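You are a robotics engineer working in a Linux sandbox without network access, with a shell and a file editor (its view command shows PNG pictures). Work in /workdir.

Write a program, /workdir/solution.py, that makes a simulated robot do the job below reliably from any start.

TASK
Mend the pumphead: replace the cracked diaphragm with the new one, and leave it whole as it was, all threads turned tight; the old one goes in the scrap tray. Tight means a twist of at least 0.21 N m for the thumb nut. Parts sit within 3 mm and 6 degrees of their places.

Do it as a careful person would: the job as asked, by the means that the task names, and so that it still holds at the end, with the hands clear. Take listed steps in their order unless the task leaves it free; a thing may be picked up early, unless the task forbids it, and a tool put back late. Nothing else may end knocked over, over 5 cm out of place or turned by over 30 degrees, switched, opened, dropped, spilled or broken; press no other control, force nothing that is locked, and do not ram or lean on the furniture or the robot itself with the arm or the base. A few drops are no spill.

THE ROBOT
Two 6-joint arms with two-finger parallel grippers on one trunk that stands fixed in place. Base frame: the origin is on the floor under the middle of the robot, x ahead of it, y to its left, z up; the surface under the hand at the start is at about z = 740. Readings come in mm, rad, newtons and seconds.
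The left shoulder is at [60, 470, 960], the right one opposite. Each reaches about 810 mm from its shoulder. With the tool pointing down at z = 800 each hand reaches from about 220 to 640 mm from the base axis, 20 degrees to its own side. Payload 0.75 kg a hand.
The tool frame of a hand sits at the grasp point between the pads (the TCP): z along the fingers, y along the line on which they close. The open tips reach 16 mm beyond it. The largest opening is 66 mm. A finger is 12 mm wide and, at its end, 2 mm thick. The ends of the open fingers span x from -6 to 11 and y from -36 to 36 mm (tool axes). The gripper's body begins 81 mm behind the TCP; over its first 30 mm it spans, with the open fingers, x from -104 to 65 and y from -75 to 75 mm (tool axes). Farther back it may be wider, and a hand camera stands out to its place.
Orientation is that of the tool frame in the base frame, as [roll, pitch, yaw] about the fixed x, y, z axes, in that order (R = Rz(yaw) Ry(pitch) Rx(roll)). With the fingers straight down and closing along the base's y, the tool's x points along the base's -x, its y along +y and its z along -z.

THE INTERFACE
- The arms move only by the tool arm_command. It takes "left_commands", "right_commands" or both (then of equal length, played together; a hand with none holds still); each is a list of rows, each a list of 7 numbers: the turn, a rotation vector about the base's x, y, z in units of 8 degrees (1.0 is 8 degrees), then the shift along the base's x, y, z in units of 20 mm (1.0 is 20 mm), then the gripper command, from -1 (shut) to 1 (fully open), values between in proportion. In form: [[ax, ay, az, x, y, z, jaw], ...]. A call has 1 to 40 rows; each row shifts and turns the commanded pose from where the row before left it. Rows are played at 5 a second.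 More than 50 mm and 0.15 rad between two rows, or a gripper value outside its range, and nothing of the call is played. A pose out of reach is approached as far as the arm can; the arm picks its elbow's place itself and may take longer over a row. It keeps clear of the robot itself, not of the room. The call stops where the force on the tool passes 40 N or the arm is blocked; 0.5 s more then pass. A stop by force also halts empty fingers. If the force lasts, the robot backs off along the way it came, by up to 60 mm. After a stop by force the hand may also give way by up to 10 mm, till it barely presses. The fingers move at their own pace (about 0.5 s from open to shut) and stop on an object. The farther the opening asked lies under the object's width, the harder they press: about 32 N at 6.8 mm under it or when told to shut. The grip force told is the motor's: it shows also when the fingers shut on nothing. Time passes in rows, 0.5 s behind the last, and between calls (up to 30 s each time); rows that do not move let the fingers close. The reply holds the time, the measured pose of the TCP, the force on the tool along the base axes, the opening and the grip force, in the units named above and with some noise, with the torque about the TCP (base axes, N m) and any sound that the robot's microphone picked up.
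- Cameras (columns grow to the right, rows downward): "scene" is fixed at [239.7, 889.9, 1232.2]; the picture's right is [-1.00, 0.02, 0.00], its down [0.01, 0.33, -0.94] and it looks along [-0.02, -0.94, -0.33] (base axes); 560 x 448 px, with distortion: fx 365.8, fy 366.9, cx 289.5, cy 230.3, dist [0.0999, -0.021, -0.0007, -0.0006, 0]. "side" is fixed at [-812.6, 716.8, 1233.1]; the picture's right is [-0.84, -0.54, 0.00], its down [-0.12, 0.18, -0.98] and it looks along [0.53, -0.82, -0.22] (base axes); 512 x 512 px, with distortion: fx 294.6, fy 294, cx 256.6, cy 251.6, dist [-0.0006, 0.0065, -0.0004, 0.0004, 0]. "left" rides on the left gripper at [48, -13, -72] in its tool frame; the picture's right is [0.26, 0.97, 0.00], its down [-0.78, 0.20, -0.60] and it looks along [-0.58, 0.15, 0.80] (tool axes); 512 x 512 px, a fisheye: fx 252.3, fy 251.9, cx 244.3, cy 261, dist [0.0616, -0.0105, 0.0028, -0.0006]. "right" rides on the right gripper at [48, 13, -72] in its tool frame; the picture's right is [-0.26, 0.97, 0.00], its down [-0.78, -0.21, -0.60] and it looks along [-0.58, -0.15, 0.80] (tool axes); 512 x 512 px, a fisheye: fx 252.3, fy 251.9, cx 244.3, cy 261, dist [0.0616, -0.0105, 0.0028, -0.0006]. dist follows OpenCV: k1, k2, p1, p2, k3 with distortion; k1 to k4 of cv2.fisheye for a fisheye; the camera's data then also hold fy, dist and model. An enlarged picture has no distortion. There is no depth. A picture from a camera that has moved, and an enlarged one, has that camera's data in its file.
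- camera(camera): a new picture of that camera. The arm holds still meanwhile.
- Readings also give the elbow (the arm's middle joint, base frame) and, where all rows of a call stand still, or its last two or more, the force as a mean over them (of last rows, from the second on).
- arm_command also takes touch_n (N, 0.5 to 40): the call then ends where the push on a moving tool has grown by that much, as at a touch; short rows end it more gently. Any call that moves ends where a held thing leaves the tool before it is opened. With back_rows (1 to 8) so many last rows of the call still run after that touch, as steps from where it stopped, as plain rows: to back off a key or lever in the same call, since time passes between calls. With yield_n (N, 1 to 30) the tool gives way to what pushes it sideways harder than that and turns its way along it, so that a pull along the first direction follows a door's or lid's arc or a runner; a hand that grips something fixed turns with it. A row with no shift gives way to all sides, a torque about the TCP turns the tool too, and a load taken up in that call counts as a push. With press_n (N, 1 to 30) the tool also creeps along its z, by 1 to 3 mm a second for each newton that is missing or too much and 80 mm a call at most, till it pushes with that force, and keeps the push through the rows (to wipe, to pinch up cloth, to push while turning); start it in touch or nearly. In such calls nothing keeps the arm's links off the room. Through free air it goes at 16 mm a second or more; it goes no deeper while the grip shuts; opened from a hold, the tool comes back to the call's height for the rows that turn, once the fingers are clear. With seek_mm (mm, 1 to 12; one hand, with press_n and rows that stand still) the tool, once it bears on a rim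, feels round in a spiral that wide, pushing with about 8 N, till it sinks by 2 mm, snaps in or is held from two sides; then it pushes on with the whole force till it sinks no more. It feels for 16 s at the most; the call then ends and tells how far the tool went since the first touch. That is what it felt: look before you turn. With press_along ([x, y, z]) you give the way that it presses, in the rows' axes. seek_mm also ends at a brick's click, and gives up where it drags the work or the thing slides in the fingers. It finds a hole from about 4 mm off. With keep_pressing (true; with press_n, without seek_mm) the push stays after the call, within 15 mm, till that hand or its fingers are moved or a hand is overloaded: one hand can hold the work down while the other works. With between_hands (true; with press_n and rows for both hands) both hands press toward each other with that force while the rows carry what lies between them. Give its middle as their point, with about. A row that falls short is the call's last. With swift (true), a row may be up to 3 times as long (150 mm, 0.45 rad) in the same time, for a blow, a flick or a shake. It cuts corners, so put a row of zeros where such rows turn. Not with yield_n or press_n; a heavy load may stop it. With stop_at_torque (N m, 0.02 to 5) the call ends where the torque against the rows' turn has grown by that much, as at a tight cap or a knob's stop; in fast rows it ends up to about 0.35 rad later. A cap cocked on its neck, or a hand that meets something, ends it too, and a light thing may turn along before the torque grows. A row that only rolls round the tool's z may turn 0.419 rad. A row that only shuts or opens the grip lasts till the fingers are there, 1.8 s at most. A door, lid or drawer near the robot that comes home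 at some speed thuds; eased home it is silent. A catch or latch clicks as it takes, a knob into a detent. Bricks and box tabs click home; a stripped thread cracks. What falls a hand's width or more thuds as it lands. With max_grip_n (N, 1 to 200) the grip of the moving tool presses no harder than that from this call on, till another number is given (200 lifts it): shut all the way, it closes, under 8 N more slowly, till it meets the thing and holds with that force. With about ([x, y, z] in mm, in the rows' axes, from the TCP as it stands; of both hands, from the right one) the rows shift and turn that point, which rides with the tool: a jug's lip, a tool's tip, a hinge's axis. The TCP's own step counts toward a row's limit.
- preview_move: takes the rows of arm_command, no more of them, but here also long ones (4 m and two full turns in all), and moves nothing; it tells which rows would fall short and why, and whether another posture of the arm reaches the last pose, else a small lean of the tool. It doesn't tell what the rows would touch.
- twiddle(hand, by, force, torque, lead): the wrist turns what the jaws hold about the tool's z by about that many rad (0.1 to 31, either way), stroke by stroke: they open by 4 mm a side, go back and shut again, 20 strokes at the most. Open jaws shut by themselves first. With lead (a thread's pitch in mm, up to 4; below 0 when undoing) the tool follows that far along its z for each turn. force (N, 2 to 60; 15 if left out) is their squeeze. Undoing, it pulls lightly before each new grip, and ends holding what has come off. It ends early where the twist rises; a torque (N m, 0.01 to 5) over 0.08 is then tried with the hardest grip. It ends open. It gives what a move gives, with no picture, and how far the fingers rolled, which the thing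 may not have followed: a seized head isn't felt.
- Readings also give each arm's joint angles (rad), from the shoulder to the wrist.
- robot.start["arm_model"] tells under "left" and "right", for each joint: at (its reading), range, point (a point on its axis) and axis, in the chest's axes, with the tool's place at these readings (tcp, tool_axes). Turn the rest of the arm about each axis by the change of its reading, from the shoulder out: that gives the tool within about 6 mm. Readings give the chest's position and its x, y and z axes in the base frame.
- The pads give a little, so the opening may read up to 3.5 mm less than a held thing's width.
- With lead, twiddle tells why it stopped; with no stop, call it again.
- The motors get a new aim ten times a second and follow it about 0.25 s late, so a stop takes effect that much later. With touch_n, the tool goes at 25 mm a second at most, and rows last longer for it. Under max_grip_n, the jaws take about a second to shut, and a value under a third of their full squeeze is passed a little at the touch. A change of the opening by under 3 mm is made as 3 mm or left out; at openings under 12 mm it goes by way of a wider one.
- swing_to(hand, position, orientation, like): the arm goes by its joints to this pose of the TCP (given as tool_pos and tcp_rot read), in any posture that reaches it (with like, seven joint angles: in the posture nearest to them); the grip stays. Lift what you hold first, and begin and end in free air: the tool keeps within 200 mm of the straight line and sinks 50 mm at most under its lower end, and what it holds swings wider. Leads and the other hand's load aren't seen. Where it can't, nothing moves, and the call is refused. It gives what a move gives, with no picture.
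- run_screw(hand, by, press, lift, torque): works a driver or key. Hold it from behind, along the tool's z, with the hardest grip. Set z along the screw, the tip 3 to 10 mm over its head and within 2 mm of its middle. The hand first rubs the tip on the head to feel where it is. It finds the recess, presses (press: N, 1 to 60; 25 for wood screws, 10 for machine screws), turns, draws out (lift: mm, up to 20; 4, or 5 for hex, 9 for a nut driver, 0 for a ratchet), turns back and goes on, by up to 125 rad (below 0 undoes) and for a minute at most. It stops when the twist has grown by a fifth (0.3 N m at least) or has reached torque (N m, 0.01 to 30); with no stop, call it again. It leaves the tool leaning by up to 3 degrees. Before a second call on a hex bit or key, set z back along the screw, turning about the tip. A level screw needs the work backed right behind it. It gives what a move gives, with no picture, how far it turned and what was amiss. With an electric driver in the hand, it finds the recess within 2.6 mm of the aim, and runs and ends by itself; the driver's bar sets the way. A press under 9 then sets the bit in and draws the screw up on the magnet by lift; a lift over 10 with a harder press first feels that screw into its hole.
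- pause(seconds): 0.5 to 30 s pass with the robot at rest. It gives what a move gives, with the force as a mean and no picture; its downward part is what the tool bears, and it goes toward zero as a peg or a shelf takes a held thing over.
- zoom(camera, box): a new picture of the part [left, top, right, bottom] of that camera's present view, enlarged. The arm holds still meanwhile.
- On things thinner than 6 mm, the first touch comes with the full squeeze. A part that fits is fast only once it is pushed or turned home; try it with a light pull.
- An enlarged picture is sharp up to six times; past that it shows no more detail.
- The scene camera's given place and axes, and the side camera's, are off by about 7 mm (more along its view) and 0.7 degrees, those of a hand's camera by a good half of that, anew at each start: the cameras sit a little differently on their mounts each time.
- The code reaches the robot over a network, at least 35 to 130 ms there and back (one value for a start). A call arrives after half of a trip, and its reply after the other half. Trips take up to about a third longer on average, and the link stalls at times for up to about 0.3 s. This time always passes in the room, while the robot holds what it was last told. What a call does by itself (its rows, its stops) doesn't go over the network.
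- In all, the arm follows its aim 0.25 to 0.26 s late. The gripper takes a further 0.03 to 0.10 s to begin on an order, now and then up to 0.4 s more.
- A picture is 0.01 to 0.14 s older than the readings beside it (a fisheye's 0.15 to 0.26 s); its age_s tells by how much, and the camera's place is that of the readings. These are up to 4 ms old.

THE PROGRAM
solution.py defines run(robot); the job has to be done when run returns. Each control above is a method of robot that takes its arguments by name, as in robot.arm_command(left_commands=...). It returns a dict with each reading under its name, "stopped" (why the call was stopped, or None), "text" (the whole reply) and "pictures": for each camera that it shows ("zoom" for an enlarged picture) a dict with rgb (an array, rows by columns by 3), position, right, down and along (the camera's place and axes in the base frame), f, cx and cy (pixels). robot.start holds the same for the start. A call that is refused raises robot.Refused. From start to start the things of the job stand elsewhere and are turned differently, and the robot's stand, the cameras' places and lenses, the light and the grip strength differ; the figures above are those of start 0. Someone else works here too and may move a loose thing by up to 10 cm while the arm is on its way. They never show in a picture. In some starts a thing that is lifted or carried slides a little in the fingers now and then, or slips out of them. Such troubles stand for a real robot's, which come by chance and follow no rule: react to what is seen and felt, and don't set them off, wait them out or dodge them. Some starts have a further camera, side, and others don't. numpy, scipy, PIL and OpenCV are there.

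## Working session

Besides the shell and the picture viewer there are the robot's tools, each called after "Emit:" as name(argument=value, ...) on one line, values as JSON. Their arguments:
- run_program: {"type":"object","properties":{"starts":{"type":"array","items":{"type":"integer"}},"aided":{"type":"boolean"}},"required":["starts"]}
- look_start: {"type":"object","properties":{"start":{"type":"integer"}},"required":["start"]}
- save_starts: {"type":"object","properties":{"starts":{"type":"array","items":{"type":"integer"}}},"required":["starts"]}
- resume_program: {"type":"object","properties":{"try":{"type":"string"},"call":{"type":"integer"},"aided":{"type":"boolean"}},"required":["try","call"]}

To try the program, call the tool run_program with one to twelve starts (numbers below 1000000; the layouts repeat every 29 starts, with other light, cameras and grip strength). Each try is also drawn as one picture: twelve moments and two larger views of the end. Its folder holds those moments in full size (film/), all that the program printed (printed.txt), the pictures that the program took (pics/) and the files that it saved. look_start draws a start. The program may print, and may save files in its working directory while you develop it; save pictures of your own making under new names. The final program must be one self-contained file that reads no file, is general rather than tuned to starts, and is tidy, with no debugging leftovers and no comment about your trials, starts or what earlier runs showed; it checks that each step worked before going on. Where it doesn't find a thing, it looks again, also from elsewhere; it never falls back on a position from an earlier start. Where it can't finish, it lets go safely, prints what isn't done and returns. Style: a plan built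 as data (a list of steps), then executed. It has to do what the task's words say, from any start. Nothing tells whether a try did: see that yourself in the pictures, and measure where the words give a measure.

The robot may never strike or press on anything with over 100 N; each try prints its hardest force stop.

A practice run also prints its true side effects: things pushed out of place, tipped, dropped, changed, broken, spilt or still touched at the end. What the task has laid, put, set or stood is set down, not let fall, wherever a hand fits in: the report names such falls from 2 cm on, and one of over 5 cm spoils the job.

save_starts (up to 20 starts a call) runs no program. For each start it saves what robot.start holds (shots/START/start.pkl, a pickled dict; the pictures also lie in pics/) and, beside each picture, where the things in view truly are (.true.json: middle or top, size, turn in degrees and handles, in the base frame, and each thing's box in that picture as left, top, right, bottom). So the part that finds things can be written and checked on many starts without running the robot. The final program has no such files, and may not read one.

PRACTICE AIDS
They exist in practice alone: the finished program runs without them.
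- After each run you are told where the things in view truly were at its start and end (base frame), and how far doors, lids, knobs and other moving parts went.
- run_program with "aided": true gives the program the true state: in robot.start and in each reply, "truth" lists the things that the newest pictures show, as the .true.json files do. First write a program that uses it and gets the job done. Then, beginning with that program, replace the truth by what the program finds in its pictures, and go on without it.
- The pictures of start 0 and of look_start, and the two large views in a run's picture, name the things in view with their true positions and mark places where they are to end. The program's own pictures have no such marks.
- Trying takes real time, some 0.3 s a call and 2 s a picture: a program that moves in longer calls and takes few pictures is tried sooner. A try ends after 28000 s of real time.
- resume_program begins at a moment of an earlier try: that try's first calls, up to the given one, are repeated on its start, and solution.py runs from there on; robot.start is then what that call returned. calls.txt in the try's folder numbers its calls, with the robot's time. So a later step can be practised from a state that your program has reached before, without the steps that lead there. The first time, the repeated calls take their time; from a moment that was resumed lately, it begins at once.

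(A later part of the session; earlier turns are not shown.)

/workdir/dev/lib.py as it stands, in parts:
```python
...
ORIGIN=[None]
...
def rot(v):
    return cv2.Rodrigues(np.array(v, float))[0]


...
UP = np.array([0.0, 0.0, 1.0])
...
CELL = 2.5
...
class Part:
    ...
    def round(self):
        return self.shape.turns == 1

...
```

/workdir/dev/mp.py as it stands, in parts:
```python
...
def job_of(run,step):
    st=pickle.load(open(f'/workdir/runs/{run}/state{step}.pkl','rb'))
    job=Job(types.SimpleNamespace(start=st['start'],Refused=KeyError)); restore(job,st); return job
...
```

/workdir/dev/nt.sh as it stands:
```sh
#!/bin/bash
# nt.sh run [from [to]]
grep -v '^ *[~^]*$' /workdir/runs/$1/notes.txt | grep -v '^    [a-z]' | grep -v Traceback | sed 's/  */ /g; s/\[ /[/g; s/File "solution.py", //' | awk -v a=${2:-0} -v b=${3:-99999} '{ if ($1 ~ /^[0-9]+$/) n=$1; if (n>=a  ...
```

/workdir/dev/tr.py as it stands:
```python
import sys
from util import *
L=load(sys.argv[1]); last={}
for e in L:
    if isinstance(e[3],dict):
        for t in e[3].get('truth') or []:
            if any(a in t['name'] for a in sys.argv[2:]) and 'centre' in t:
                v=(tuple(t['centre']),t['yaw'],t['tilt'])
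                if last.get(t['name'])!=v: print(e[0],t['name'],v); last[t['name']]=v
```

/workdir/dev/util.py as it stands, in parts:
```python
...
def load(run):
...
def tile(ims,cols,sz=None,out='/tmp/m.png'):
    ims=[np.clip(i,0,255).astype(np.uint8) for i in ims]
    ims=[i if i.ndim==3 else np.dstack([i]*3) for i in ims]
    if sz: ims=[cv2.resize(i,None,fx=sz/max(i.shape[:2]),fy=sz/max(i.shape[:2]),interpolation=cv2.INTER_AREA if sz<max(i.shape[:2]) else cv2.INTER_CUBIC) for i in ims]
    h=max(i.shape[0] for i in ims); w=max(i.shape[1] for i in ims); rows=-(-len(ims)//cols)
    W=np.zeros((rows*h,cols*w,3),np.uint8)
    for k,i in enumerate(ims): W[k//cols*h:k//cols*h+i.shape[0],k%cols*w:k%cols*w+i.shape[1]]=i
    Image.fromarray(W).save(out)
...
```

View /tmp/m.png

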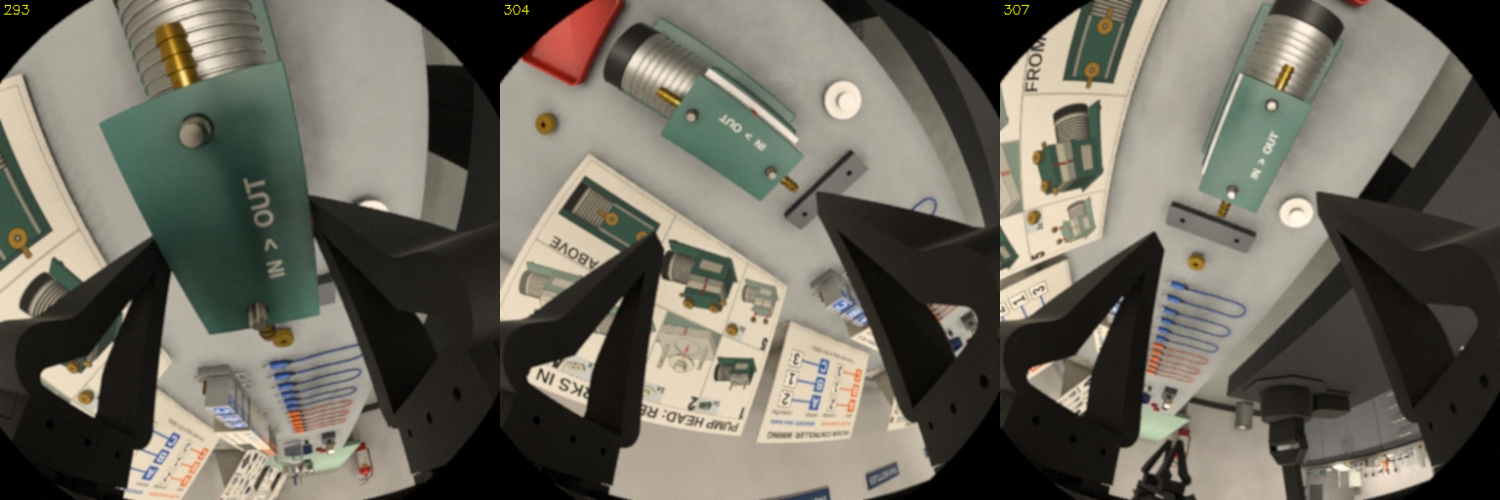

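```bash
cd /workdir/dev && python3 tr.py 027_start13 leaflet; W=200 ./nt.sh 027_start13 0 60 | grep -v fingers; python3 - <<'EOF'
from util import *
import glob,os
for r in sorted(glob.glob('../runs/02[0-7]_*')):
    try: L=load(os.path.basename(r))
    except Exception as e: continue
    seq=[(e[0],t['centre'],t['yaw']) for e in L if isinstance(e[3],dict) for t in e[3].get('truth') or [] if t['name']=='leaflet' and 'centre' in t]
    if seq: print(os.path.basename(r),seq[0][1:],[s for a,s in zip(seq,seq[1:]) if np.abs(np.array(a[1])-s[1]).max()>1][:4])
EOF
```

```text
0 leaflet ((635.0, 22.0, 873.0), -97.0, 0)
151 leaflet ((637.0, 23.0, 873.0), -97.0, 0)
154 leaflet ((641.0, 25.0, 873.0), -96.0, 0)
170 leaflet ((647.0, 31.0, 873.0), -95.0, 0)
0 === STEP 0 look over bench 0 1
5 pump 0.92 692 [390.42 -35.75 0.8 -0.14 -1.69 0.89]
8 bearings left 0.84 731 [3.08 -0.13 0.73 -0.22 -1.68 -0.39]
11 bearings left 0.83 619 [-4.52 -1.06 0.57 -0.09 0.46 0.07]
14 bearings left 0.82 833 [-0.21 -0.17 0.69 0.13 0.15 0.06]
17 bearings left 0.87 475 [0.91 0.8 -0.17 -0.03 -0.69 -0.03]
20 bearings left 0.88 559 [1.36 0.11 0.83 -0.03 -0.23 -0.11]
23 bearings left 0.92 523 [0.25 -1.19 0.85 -0.29 -0.06 0.05]
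27 bearings left 0.81 310 [-0.68 -0.39 0.38 -0.2 0.08 -0.07]
27 [-1.19 0.13 1.89 0.59 -0.44 -0. ] [-0. 0.04 -0.04 1.07 1.3 -0.97]
32 bearings right 0.65 552 [-12.96 -2.24 -5.83 -0.74 2.24 -0.96]
35 bearings right 0.77 415 [0.82 -0.11 0.8 0.2 0.17 -0.02]
38 bearings right 0.72 408 [-0.43 -0.48 0.23 -0.08 -0.01 -0.02]
41 bearings right 0.72 630 [0.24 0.44 -0.73 0.15 0.25 0.6 ]
44 bearings right 0.73 561 [-0.39 0.44 -0.41 0.12 -0.03 -0.12]
47 bearings right 0.84 295 [1.08 0.82 1.16 0.25 -0.46 0.01]
51 bearings right 0.89 458 [0.82 -0.11 -0.17 -0.01 -0.29 0.19]
51 [0.97 -0.02 4.37 0.06 -0.1 0.24] [0. 0.11 -0.18 -1.3 -1.6 -0.43]
51 seen scrap tray 0.85 120 [11.38 -239.75 -4.22] 3.16
55 again scrap tray 0.91 160 [9.68 -235.7 -2.04] 0.92
55 seen new diaphragm 1.0 144 [-105.59 89.11 2.1 ] 1.93
60 again new diaphragm 1.0 139 [-105.53 88.55 2.23] 2.15
60 === STEP 1 share out free room 97 16
60 choose cracked diaphragm 1.3 ('right', np.float64(0.0), np.float64(-2.222857643037779))
60 spot cracked diaphragm right 4.48 [-110. -10. 0. 0. 0. 30.]
60 choose head cover 1.9 ('right', np.float64(0.0), np.float64(0.6477682961123582))
60 spot head cover right 1.22 [-120. -140. 0. 0. 0. 0.]
60 choose motor-side nut 0.18 ('right', np.float64(0.0), np.float64(-0.08839702199692084))
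60 spot motor-side nut right 0.19 [140. -220. 0. 0. 0. -15.]
60 choose outer nut 3.48 ('left', np.float64(0.0), np.float64(-0.06449338681319419))
60 spot outer nut left 0.21 [0. 250. 0. 0. 0. 15.]
60 choose valve plate 1.92 ('right', np.float64(0.0), np.float64(0.6477330903489794))
60 spot valve plate right 2.72 [180. -330. 0. 0. 0. 0.]
60 === STEP 2 unscrew motor-side nut 98 17
020_start13 ([635.0, 22.0, 873.0], -97.0) []
020_start17 ([721.0, -23.0, 873.0], -76.0) []
020_start8 ([678.0, -34.0, 873.0], -90.0) []
021_start13 ([635.0, 22.0, 873.0], -97.0) []
022_start0 ([808.0, -142.0, 873.0], -98.0) []
022_start1 ([597.0, 117.0, 873.0], -103.0) [(149, [599.0, 116.0, 873.0], -103.0), (152, [601.0, 116.0, 873.0], -102.0)]
022_start3 ([711.0, 60.0, 873.0], -71.0) []
022_start4 ([706.0, 226.0, 873.0], -93.0) []
022_start5 ([736.0, -218.0, 873.0], -80.0) []
022_start8 ([678.0, -34.0, 873.0], -90.0) []
023_start1 ([597.0, 117.0, 873.0], -103.0) [(149, [601.0, 116.0, 873.0], -102.0), (684, [607.0, 119.0, 873.0], -100.0), (689, [611.0, 122.0, 873.0], -99.0)]
023_start2 ([670.0, -2.0, 873.0], -101.0) []
023_start3 ([711.0, 60.0, 873.0], -71.0) [(309, [713.0, 57.0, 873.0], -71.0), (312, [715.0, 54.0, 873.0], -72.0)]
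023_start4 ([706.0, 226.0, 873.0], -93.0) []
023_start5 ([736.0, -218.0, 873.0], -80.0) []
023_start6 ([586.0, -127.0, 873.0], -92.0) []
024_start10 ([679.0, 217.0, 873.0], -85.0) []
024_start11 ([692.0, 154.0, 873.0], -70.0) []
024_start12 ([750.0, 53.0, 873.0], -107.0) []
024_start15 ([790.0, -106.0, 873.0], -102.0) []
024_start20 ([591.0, 119.0, 873.0], -72.0) [(473, [746.0, -700.0, 873.0], -90.0), (479, [591.0, 119.0, 873.0], -72.0), (525, [746.0, -700.0, 873.0], -90.0), (531, [591.0, 119.0, 873.0], -72.0)]
024_start26 ([666.0, -161.0, 873.0], -92.0) []
024_start7 ([726.0, -148.0, 873.0], -106.0) []
024_start9 ([695.0, -42.0, 873.0], -92.0) []
025_start9 ([695.0, -42.0, 873.0], -92.0) []
026_start13 ([635.0, 22.0, 873.0], -97.0) [(290, [638.0, 23.0, 873.0], -97.0), (293, [642.0, 26.0, 873.0], -95.0), (294, [646.0, 29.0, 873.0], -94.0), (297, [648.0, 31.0, 873.0], -94.0)]
026_start20 ([591.0, 119.0, 873.0], -72.0) []
027_start13 ([635.0, 22.0, 873.0], -97.0) [(151, [637.0, 23.0, 873.0], -97.0), (154, [641.0, 25.0, 873.0], -96.0), (170, [647.0, 31.0, 873.0], -95.0)]
027_start14 ([632.0, 32.0, 873.0], -75.0) [(334, [639.0, 34.0, 873.0], -77.0), (338, [645.0, 26.0, 873.0], -78.0), (353, [621.0, 18.0, 873.0], -72.0), (480, [620.0, 11.0, 873.0], -72.0)]
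027_start15 ([790.0, -106.0, 873.0], -102.0) []
027_start16 ([655.0, 25.0, 873.0], -80.0) []
027_start18 ([702.0, 130.0, 873.0], -81.0) []
027_start2 ([670.0, -2.0, 873.0], -101.0) []
027_start20 ([591.0, 119.0, 873.0], -72.0) []
027_start7 ([726.0, -148.0, 873.0], -106.0) []
```

```bash
cd /workdir/dev && cat util.py mp.py ov.py; python3 - <<'EOF'
from util import *
L=load('027_start14')
for t in L[0][3]['truth']:
    if t['name']=='leaflet': print(t)
seen={}
for e in L:
    if isinstance(e[3],dict):
        for t in e[3].get('truth') or []:
            if 'centre' in t: seen.setdefault((t['name'],tuple(np.round(np.array(t['centre'])/40))),t)
for k,t in seen.items():
    if t['centre'][0]>520 and 'nut' not in k[0] and 'plate' not in k[0]: print(t['name'],t['centre'],t['size'],t['yaw'])
EOF
W=200 ./nt.sh 027_start14 322 356 | grep -v "^ line"
```

```text
import pickle,cv2,numpy as np,glob
from PIL import Image
def load(run):
    run=sorted(glob.glob(f'/workdir/runs/{run}'))[-1]
    f=open(glob.glob(run+'/**/log.pkl',recursive=True)[0],'rb'); L=[]
    while True:
        try: e=pickle.load(f)
        except Exception: break
        if isinstance(e[3],dict):
            for p in e[3].get('pictures',{}).values(): p['rgb']=cv2.imdecode(p.pop('png'),1)
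        L.append(e)
    return L
def tile(ims,cols,sz=None,out='/tmp/m.png'):
    ims=[np.clip(i,0,255).astype(np.uint8) for i in ims]
    ims=[i if i.ndim==3 else np.dstack([i]*3) for i in ims]
    if sz: ims=[cv2.resize(i,None,fx=sz/max(i.shape[:2]),fy=sz/max(i.shape[:2]),interpolation=cv2.INTER_AREA if sz<max(i.shape[:2]) else cv2.INTER_CUBIC) for i in ims]
    h=max(i.shape[0] for i in ims); w=max(i.shape[1] for i in ims); rows=-(-len(ims)//cols)
    W=np.zeros((rows*h,cols*w,3),np.uint8)
    for k,i in enumerate(ims): W[k//cols*h:k//cols*h+i.shape[0],k%cols*w:k%cols*w+i.shape[1]]=i
    Image.fromarray(W).save(out)
def looks(run):
    L=load(run); pics={e[0]:list(e[3]['pictures'].values())[0] for e in L if e[1]=='camera'}
    return L,[(e[0],*e[3],pics[e[0]]) for e in L if e[1]=='look']
import sys,pickle,types
from util import *
import lib
from lib import *
def job_of(run,step):
    st=pickle.load(open(f'/workdir/runs/{run}/state{step}.pkl','rb'))
    job=Job(types.SimpleNamespace(start=st['start'],Refused=KeyError)); restore(job,st); return job
def draw(job,extra=()):
    im=np.dstack([job.bare*150+40]*3).astype(np.uint8); im[job.heights>0]=(40,40,110)
    for a,c in zip(job.arms,((255,120,0),(0,160,255))):
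        r=np.linalg.norm(GRID-a.shoulder[:2],axis=2); im[np.abs(r-592)<1.5]=c
    x=apply(inv(job.arms[0].base),np.insert(GRID,2,0,axis=2))[...,0]; im[np.abs(x-188)<1.3]=(255,0,255)
    for p in job.parts.values():
        if p.place is not None: im[cell(apply(p.place,np.insert(p.footprint(),2,11,axis=1)))]=(255,0,0)
    for p,T in extra: im[cell(apply(T,np.insert(p.footprint(),2,11,axis=1)))]=(0,140,0)
    return im[::-1,::-1][70:290]
if __name__=='__main__':
    tile([draw(job_of(*a.split(':'))) for a in sys.argv[1:]],2,720)
from util import *
from lib import *
def view_of(k):
    n,tag,side,pose,mount,opening,p=k
    return View(Picture(p),pose@mount,[(fingers(opening),inv(mount))])
def overlay(view,fit,txt='',S=3,half=85):
    if not hasattr(fit,'points'): return view.pic.rgb
    uv=view.pic.project(apply(fit.pose,fit.points)); c=np.clip(((uv.max(0)+uv.min(0))/2).astype(int),half,512-half)
    im=cv2.resize(view.pic.rgb[c[1]-half:c[1]+half,c[0]-half:c[0]+half],None,fx=S,fy=S,interpolation=cv2.INTER_CUBIC).clip(0,255).astype(np.uint8)
    for p,g in zip(uv,fit.good): cv2.circle(im,tuple(np.rint((p-c+half+.5)*S-.5).astype(int)),2,(0,255,0) if g else (255,0,0),-1)
    cv2.putText(im,txt,(3,16),0,.55,(255,255,0),1); return im
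def truth_at(L,n,name):
    return [(np.array(t['centre']),t['yaw'],t['tilt']) for e in L if e[0]==n and e[1]=='camera' for t in e[3]['truth'] if name in t['name'] and 'centre' in t]
{'name': 'leaflet', 'centre': [632.0, 32.0, 873.0], 'size': [420.0, 193.0, 265.0], 'yaw': -75.0, 'tilt': 0, 'foot_top_z': [740.0, 1005.0]}
leaflet [632.0, 32.0, 873.0] [420.0, 193.0, 265.0] -75.0
leaflet [621.0, 18.0, 873.0] [420.0, 193.0, 265.0] -72.0
327 sight valve plate 0.74 106 [-0.21 0.57 94.51] 0.57 true [0 0 104] y-90 t0
333 held valve plate 0.93 0.93 138 [0.02 0. -0. -0.03 0.06 -0.03] at [-0.46 0.36 146.1 ] 0.5 true [0 0 156] y-90 t0
333 spot valve plate left 4.66 [220. 290. 0. 0. 0. -60.]
334 >> arm_command {} stopped in row 30 (left hand): the force on the tool passed its limit at 40 N (the readings are from after the stop); the commanded pose is now the measured one []
<run_path>.Trouble: stopped in row 30 (left hand): the force on the tool passed its limit at 40 N (the readings are from after the stop); the commanded pose is now the measured one
337 spot valve plate left 4.66 [220. 290. 0. 0. 0. -60.]
340 held valve plate 0.44 0.91 136 [0.01 2.2 -0.44 -0.22 -0.03 0.04] at [220.86 293.26 47.13] 0.38 true [221 292 56] y-150 t0
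344 held valve plate 0.97 0.98 146 at [217.72 290.75 11.34] 0.75 true [218 290 20] y-150 t1
347 held valve plate 0.97 0.97 145 at [218.75 289.87 3.04] 0.18 true [219 289 12] y-150 t0
348 down 1.5 [221.29 288.88 1.41] [-4.7, 2.1, -2.0]
352 sight valve plate 1.0 170 [221.04 289.26 1.13] 0.2 true [221 288 10] y-150 t0Traceback (most recent call last):
  File "<stdin>", line 11, in <module>
KeyError: 'size'
```

View /workdir/runs/027_start14/film.png

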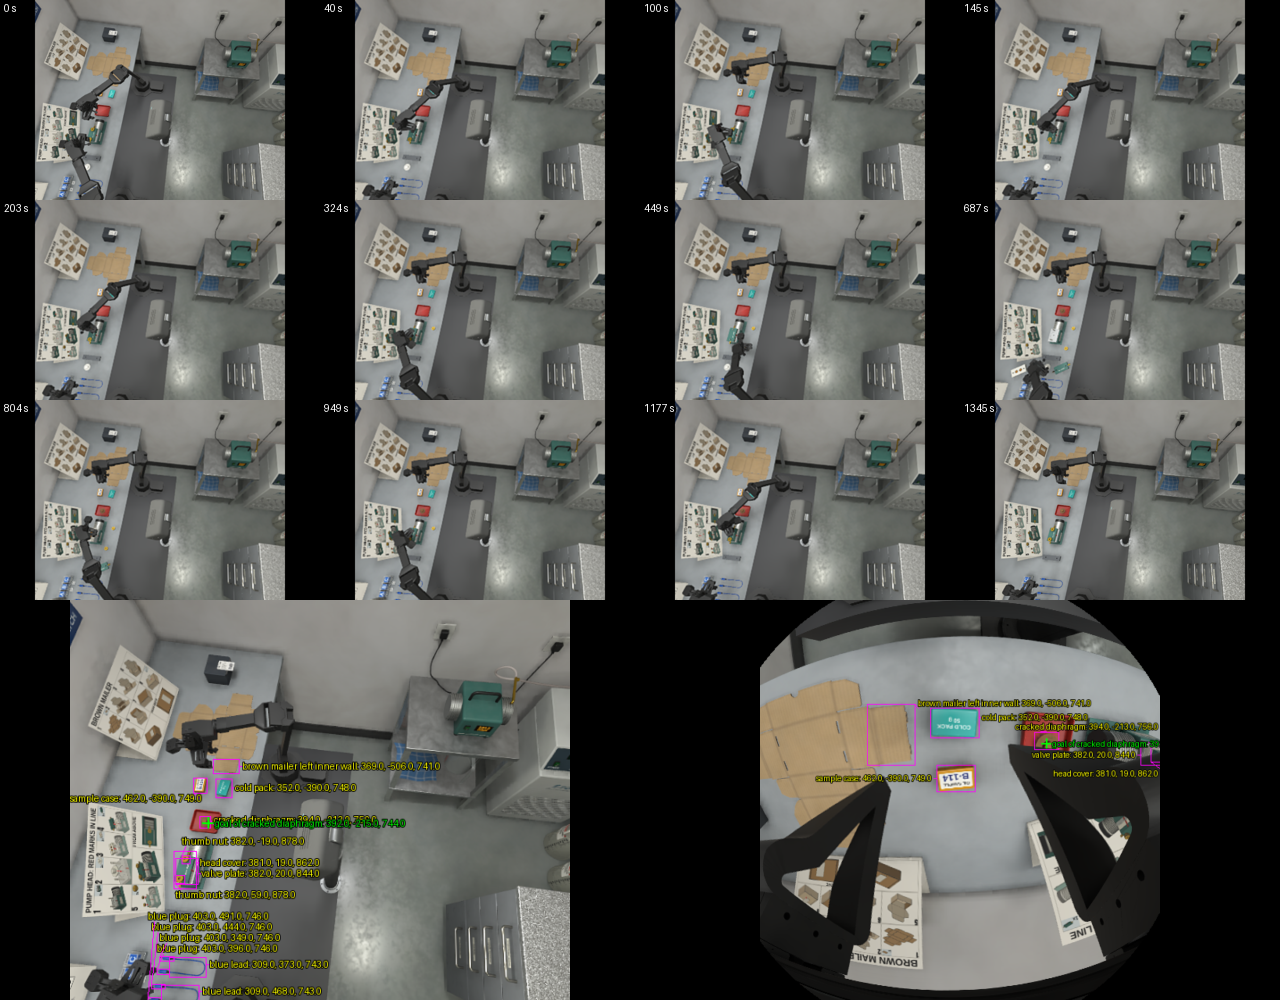

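```bash
cd /workdir/dev && cat > t60.py <<'EOF'
from mp import *
ims=[]
for run in sys.argv[1:]:
    job=job_of(run,2); L=load(run); O=ORIGIN[0]
    im=np.dstack([job.bare*150+40]*3).astype(np.uint8); h=job.heights; im[h>0]=np.dstack([h*0+20,h*0+20,60+h*0.7]).astype(np.uint8)[h>0]
    im=cv2.resize(im,None,fx=2,fy=2,interpolation=cv2.INTER_NEAREST)
    px=lambda p:np.rint((np.asarray(p)[...,1::-1]/CELL+180.25)*2).astype(np.int32)
    seen={}
    for e in L:
        if isinstance(e[3],dict):
            for t in e[3].get('truth') or []:
                if 'size' in t and 'centre' in t and not any(w in t['name'] for w in('nut','plate','cover','diaph')): seen.setdefault((t['name'],tuple(np.round(np.array(t['centre'])/150))),t)
    for t in seen.values():
        s=np.array(t['size'])/2; c=np.array([[1,1,0],[1,-1,0],[-1,-1,0],[-1,1,0]])*s@rot(UP*np.radians(t['yaw'])).T+t['centre']-O
        cv2.polylines(im,[px(c)],True,(255,255,0) if t['size'][2]>60 else (0,200,0),1)
        if t['size'][2]>40 and 'pump' not in t['name']: print(run,t['name'],np.array(t['centre'])-O,t['size'],t['yaw'])
    for p in job.parts.values():
        if p.berth is not None: cv2.circle(im,tuple(px(p.berth[:3,3])),6,(255,0,0),-1)
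    ims.append(im[::-1,::-1][:560])
tile(ims,3,620)
EOF
python3 t60.py 027_start13 027_start14 027_start20 027_start16 027_start2 027_start18
```

```text
027_start13 blue plug [ 21. 329.   6.] [13.0, 13.0, 52.0] 90.0
027_start13 leaflet [253.  52. 133.] [420.0, 193.0, 265.0] -97.0
027_start13 blue plug [ 21. 424.   6.] [13.0, 13.0, 52.0] 90.0
027_start14 blue plug [ 21. 329.   6.] [13.0, 13.0, 52.0] 90.0
027_start14 leaflet [250.  12. 133.] [420.0, 193.0, 265.0] -75.0
027_start14 blue plug [ 21. 376.   6.] [13.0, 13.0, 52.0] 90.0
027_start14 blue plug [ 21. 518.   6.] [13.0, 13.0, 52.0] 90.0
027_start14 wiring chart [369. 590. 133.] [420.0, 193.0, 265.0] -90.0
027_start20 leaflet [259.  99. 133.] [420.0, 193.0, 265.0] -72.0
027_start20 blue plug [ 21. 329.   6.] [13.0, 13.0, 52.0] 90.0
027_start20 blue plug [ 21. 376.   6.] [13.0, 13.0, 52.0] 90.0
027_start20 blue plug [ 21. 518.   6.] [13.0, 13.0, 52.0] 90.0
027_start16 blue plug [ 21. 329.   6.] [13.0, 13.0, 52.0] 90.0
027_start16 leaflet [223.  55. 133.] [420.0, 193.0, 265.0] -80.0
027_start16 blue plug [ 21. 424.   6.] [13.0, 13.0, 52.0] 90.0
027_start2 blue plug [ 21. 329.   6.] [13.0, 13.0, 52.0] 90.0
027_start2 blue plug [ 21. 376.   6.] [13.0, 13.0, 52.0] 90.0
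027_start2 leaflet [288. -22. 133.] [420.0, 193.0, 265.0] -101.0
027_start2 blue plug [ 21. 518.   6.] [13.0, 13.0, 52.0] 90.0
027_start18 blue plug [ 21. 329.   6.] [13.0, 13.0, 52.0] 90.0
027_start18 blue plug [ 21. 471.   6.] [13.0, 13.0, 52.0] 90.0
027_start18 leaflet [320.  60. 133.] [420.0, 193.0, 265.0] -81.0
```

View /tmp/m.png

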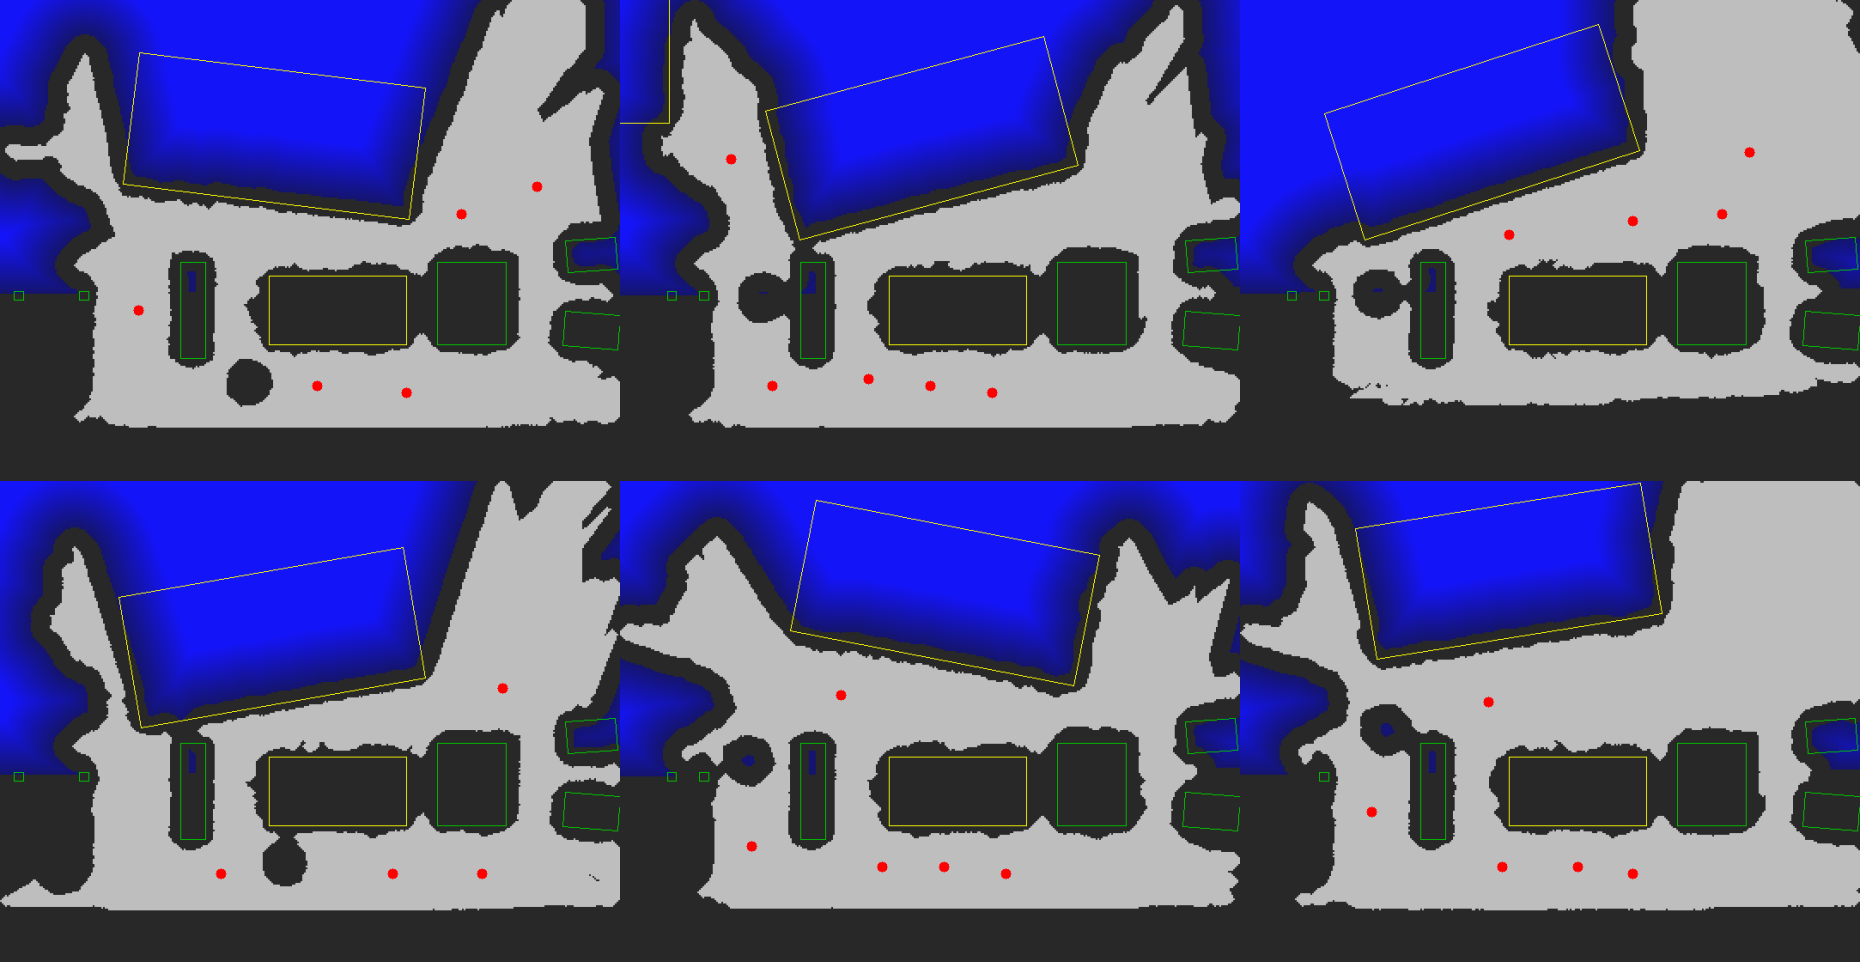

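```bash
cd /workdir/dev && W=190 ./nt.sh 027_start15 333 470 | grep -v "^ line" | head -90
```

```text
333 sight valve plate 0.98 167 [149.8 -259.36 0.76] 0.31 true [150 -259 10] y-90 t0
333 === STEP 6 scrap cracked diaphragm 525 24
336 seen scrap tray 0.89 157 [9.41 -236.21 -1.08] 2.47
339 again scrap tray 0.81 192 [9.48 -235.55 -1.05] 1.09
339 choose cracked diaphragm 1.34 ('right', np.float64(0.0), np.float64(-2.1511292487435565))
343 sight cracked diaphragm 0.85 99 [-0.08 0.04 81.82] 0.56 true [0 0 93] y-90 t0
346 sight cracked diaphragm 0.66 73 [0.04 0.7 83.14] 0.21 true [0 0 93] y-90 t0
352 sight cracked diaphragm 0.54 40 [-0.15 1.58 83.82] 0.06 true [1 0 93] y-90 t0
355 held cracked diaphragm 0.41 0.72 59 [0.07 0.25 -0.33 -7.52 -0. 0. ] at [1.64 -0.17 97.65] 7.2 true [1 1 108] y-90 t0
361 held cracked diaphragm 0.83 0.82 63 at [9.9 -235.38 52.99] 0.23 true [10 -236 63] y-90 t8
365 held cracked diaphragm 0.71 0.74 62 at [10.21 -235.84 20.72] 0.17 true [11 -236 31] y-90 t8
368 held cracked diaphragm 0.71 0.71 59 at [9.87 -235.95 9.45] 0.09 true [10 -236 20] y-90 t8
369 down 1.5 [11.27 -234.53 6.2 ] [-1.2, 0.4, 6.9]
373 sight cracked diaphragm 0.92 124 [10.85 -232.88 5.01] 1.15 true [11 -233 16] y-90 t0
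373 === STEP 7 put in new diaphragm 576 27
373 choose new diaphragm inf None
373 choose new diaphragm 5.14 ('left', np.float64(8.999999999999293), np.float64(-1.355066472692213))
379 sight new diaphragm 0.81 96 [29.87 117.37 1.96] 23.22 true [24 117 12] y-158 t26
382 sight new diaphragm 0.62 73 [30.04 117.59 1.75] 23.6 true [24 117 12] y-158 t26
391 held new diaphragm 0.37 0.85 73 [-0.13 -1.12 -0.39 3.07 0.23 0. ] at [30.98 116.8 16.53] 25.93 true [25 116 27] y-158 t25
391 spot new diaphragm left 0.14 [-110. 70. 0. 0. 0. 105.01]
394 held new diaphragm 0.69 0.66 57 at [-109.98 72.12 49.2 ] 0.11 true [-109 72 62] y-2 t0
398 held new diaphragm 0.88 0.86 74 at [-108.75 69.36 17.03] 0.2 true [-108 70 29] y-2 t0
401 held new diaphragm 0.79 0.79 66 at [-109.67 69.23 6.34] 0.16 true [-109 70 19] y-2 t0
402 down 1.5 [-109.25 69.07 1.14] [-2.3, 6.2, -1.0]
406 sight new diaphragm 0.74 87 [-109.1 68.86 0.7 ] 0.85 true [-109 69 12] y-2 t0
406 choose new diaphragm 1.78 ('right', np.float64(0.0), np.float64(-1.8786817975215186))
412 sight new diaphragm 0.98 124 [-108.92 69.65 1.43] 1.97 true [-109 69 12] y-2 t0
415 sight new diaphragm 0.82 97 [-108.7 69.58 1.15] 0.85 true [-109 69 12] y-2 t0
425 held new diaphragm 0.86 0.87 71 [0.06 0.29 0.4 0.63 0.04 0. ] at [-106.46 73.46 18.27] 0.56 true [-106 73 29] y-2 t1
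428 held new diaphragm 0.86 0.89 70 at [-1.26 -0.43 162.13] 0.05 true [-1 0 173] y148 t0
432 held new diaphragm 0.86 0.9 74 at [-0.15 -0.17 99.77] 0.18 true [0 1 111] y148 t0
433 peck new diaphragm 0 before [-0.34 -2.45 13.3 ] [-0.46 0.17 -0.02]
439 held new diaphragm 0.95 0.95 58 at [0.72 0.05 82.42] 0.3 true [1 1 93] y148 t0
439 after 16 [0.72 0.05 1.42] [-2.7, -2.9, 1.6]
442 held new diaphragm 0.85 0.89 71 at [0.47 0.48 106.09] 0.42 true [0 1 117] y148 t0
443 peck new diaphragm 1 before [0.04 0.23 15.3 ] [0.22 -0.21 -0.13]
448 held new diaphragm 0.44 0.76 55 [0.08 0.28 -2.82 0.56 -0.03 0. ] at [-0.11 -0.41 83.18] 0.36 true [0 1 94] y149 t0
448 after 11 [-0.11 -0.41 2.18] [-6.3, -6.6, -0.4]
451 held new diaphragm 0.74 0.74 60 at [0.97 1.52 102.92] 0.18 true [1 2 113] y150 t0
452 peck new diaphragm 2 before [-0.33 0.2 14.8 ] [-0.04 0.2 -0.25]
458 held new diaphragm 0.89 0.89 55 at [0.82 -0.07 82.65] 0.09 true [1 1 93] y149 t0
458 after 16 [0.82 -0.07 1.65] [1.8, 0.2, 5.8]
461 held new diaphragm 0.79 0.79 64 at [0.22 1.42 106.23] 0.48 true [0 2 117] y150 t0
462 peck new diaphragm 3 before [-0.59 0.54 14.62] [0. -0.03 -0.08]
465 held new diaphragm 0.83 0.83 67 at [0.23 1.62 92.54] 0.39 true [0 2 103] y150 t0
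465 after 3.5 [0.23 1.62 11.54] [0.1, 0.7, -0.1]
468 held new diaphragm 0.73 0.74 60 at [-0.29 1.45 105.72] 0.51 true [0 2 116] y150 t0
469 peck new diaphragm 4 before [-1.61 -0.84 13.4 ] [-0.1 0.19 -0.07]
```

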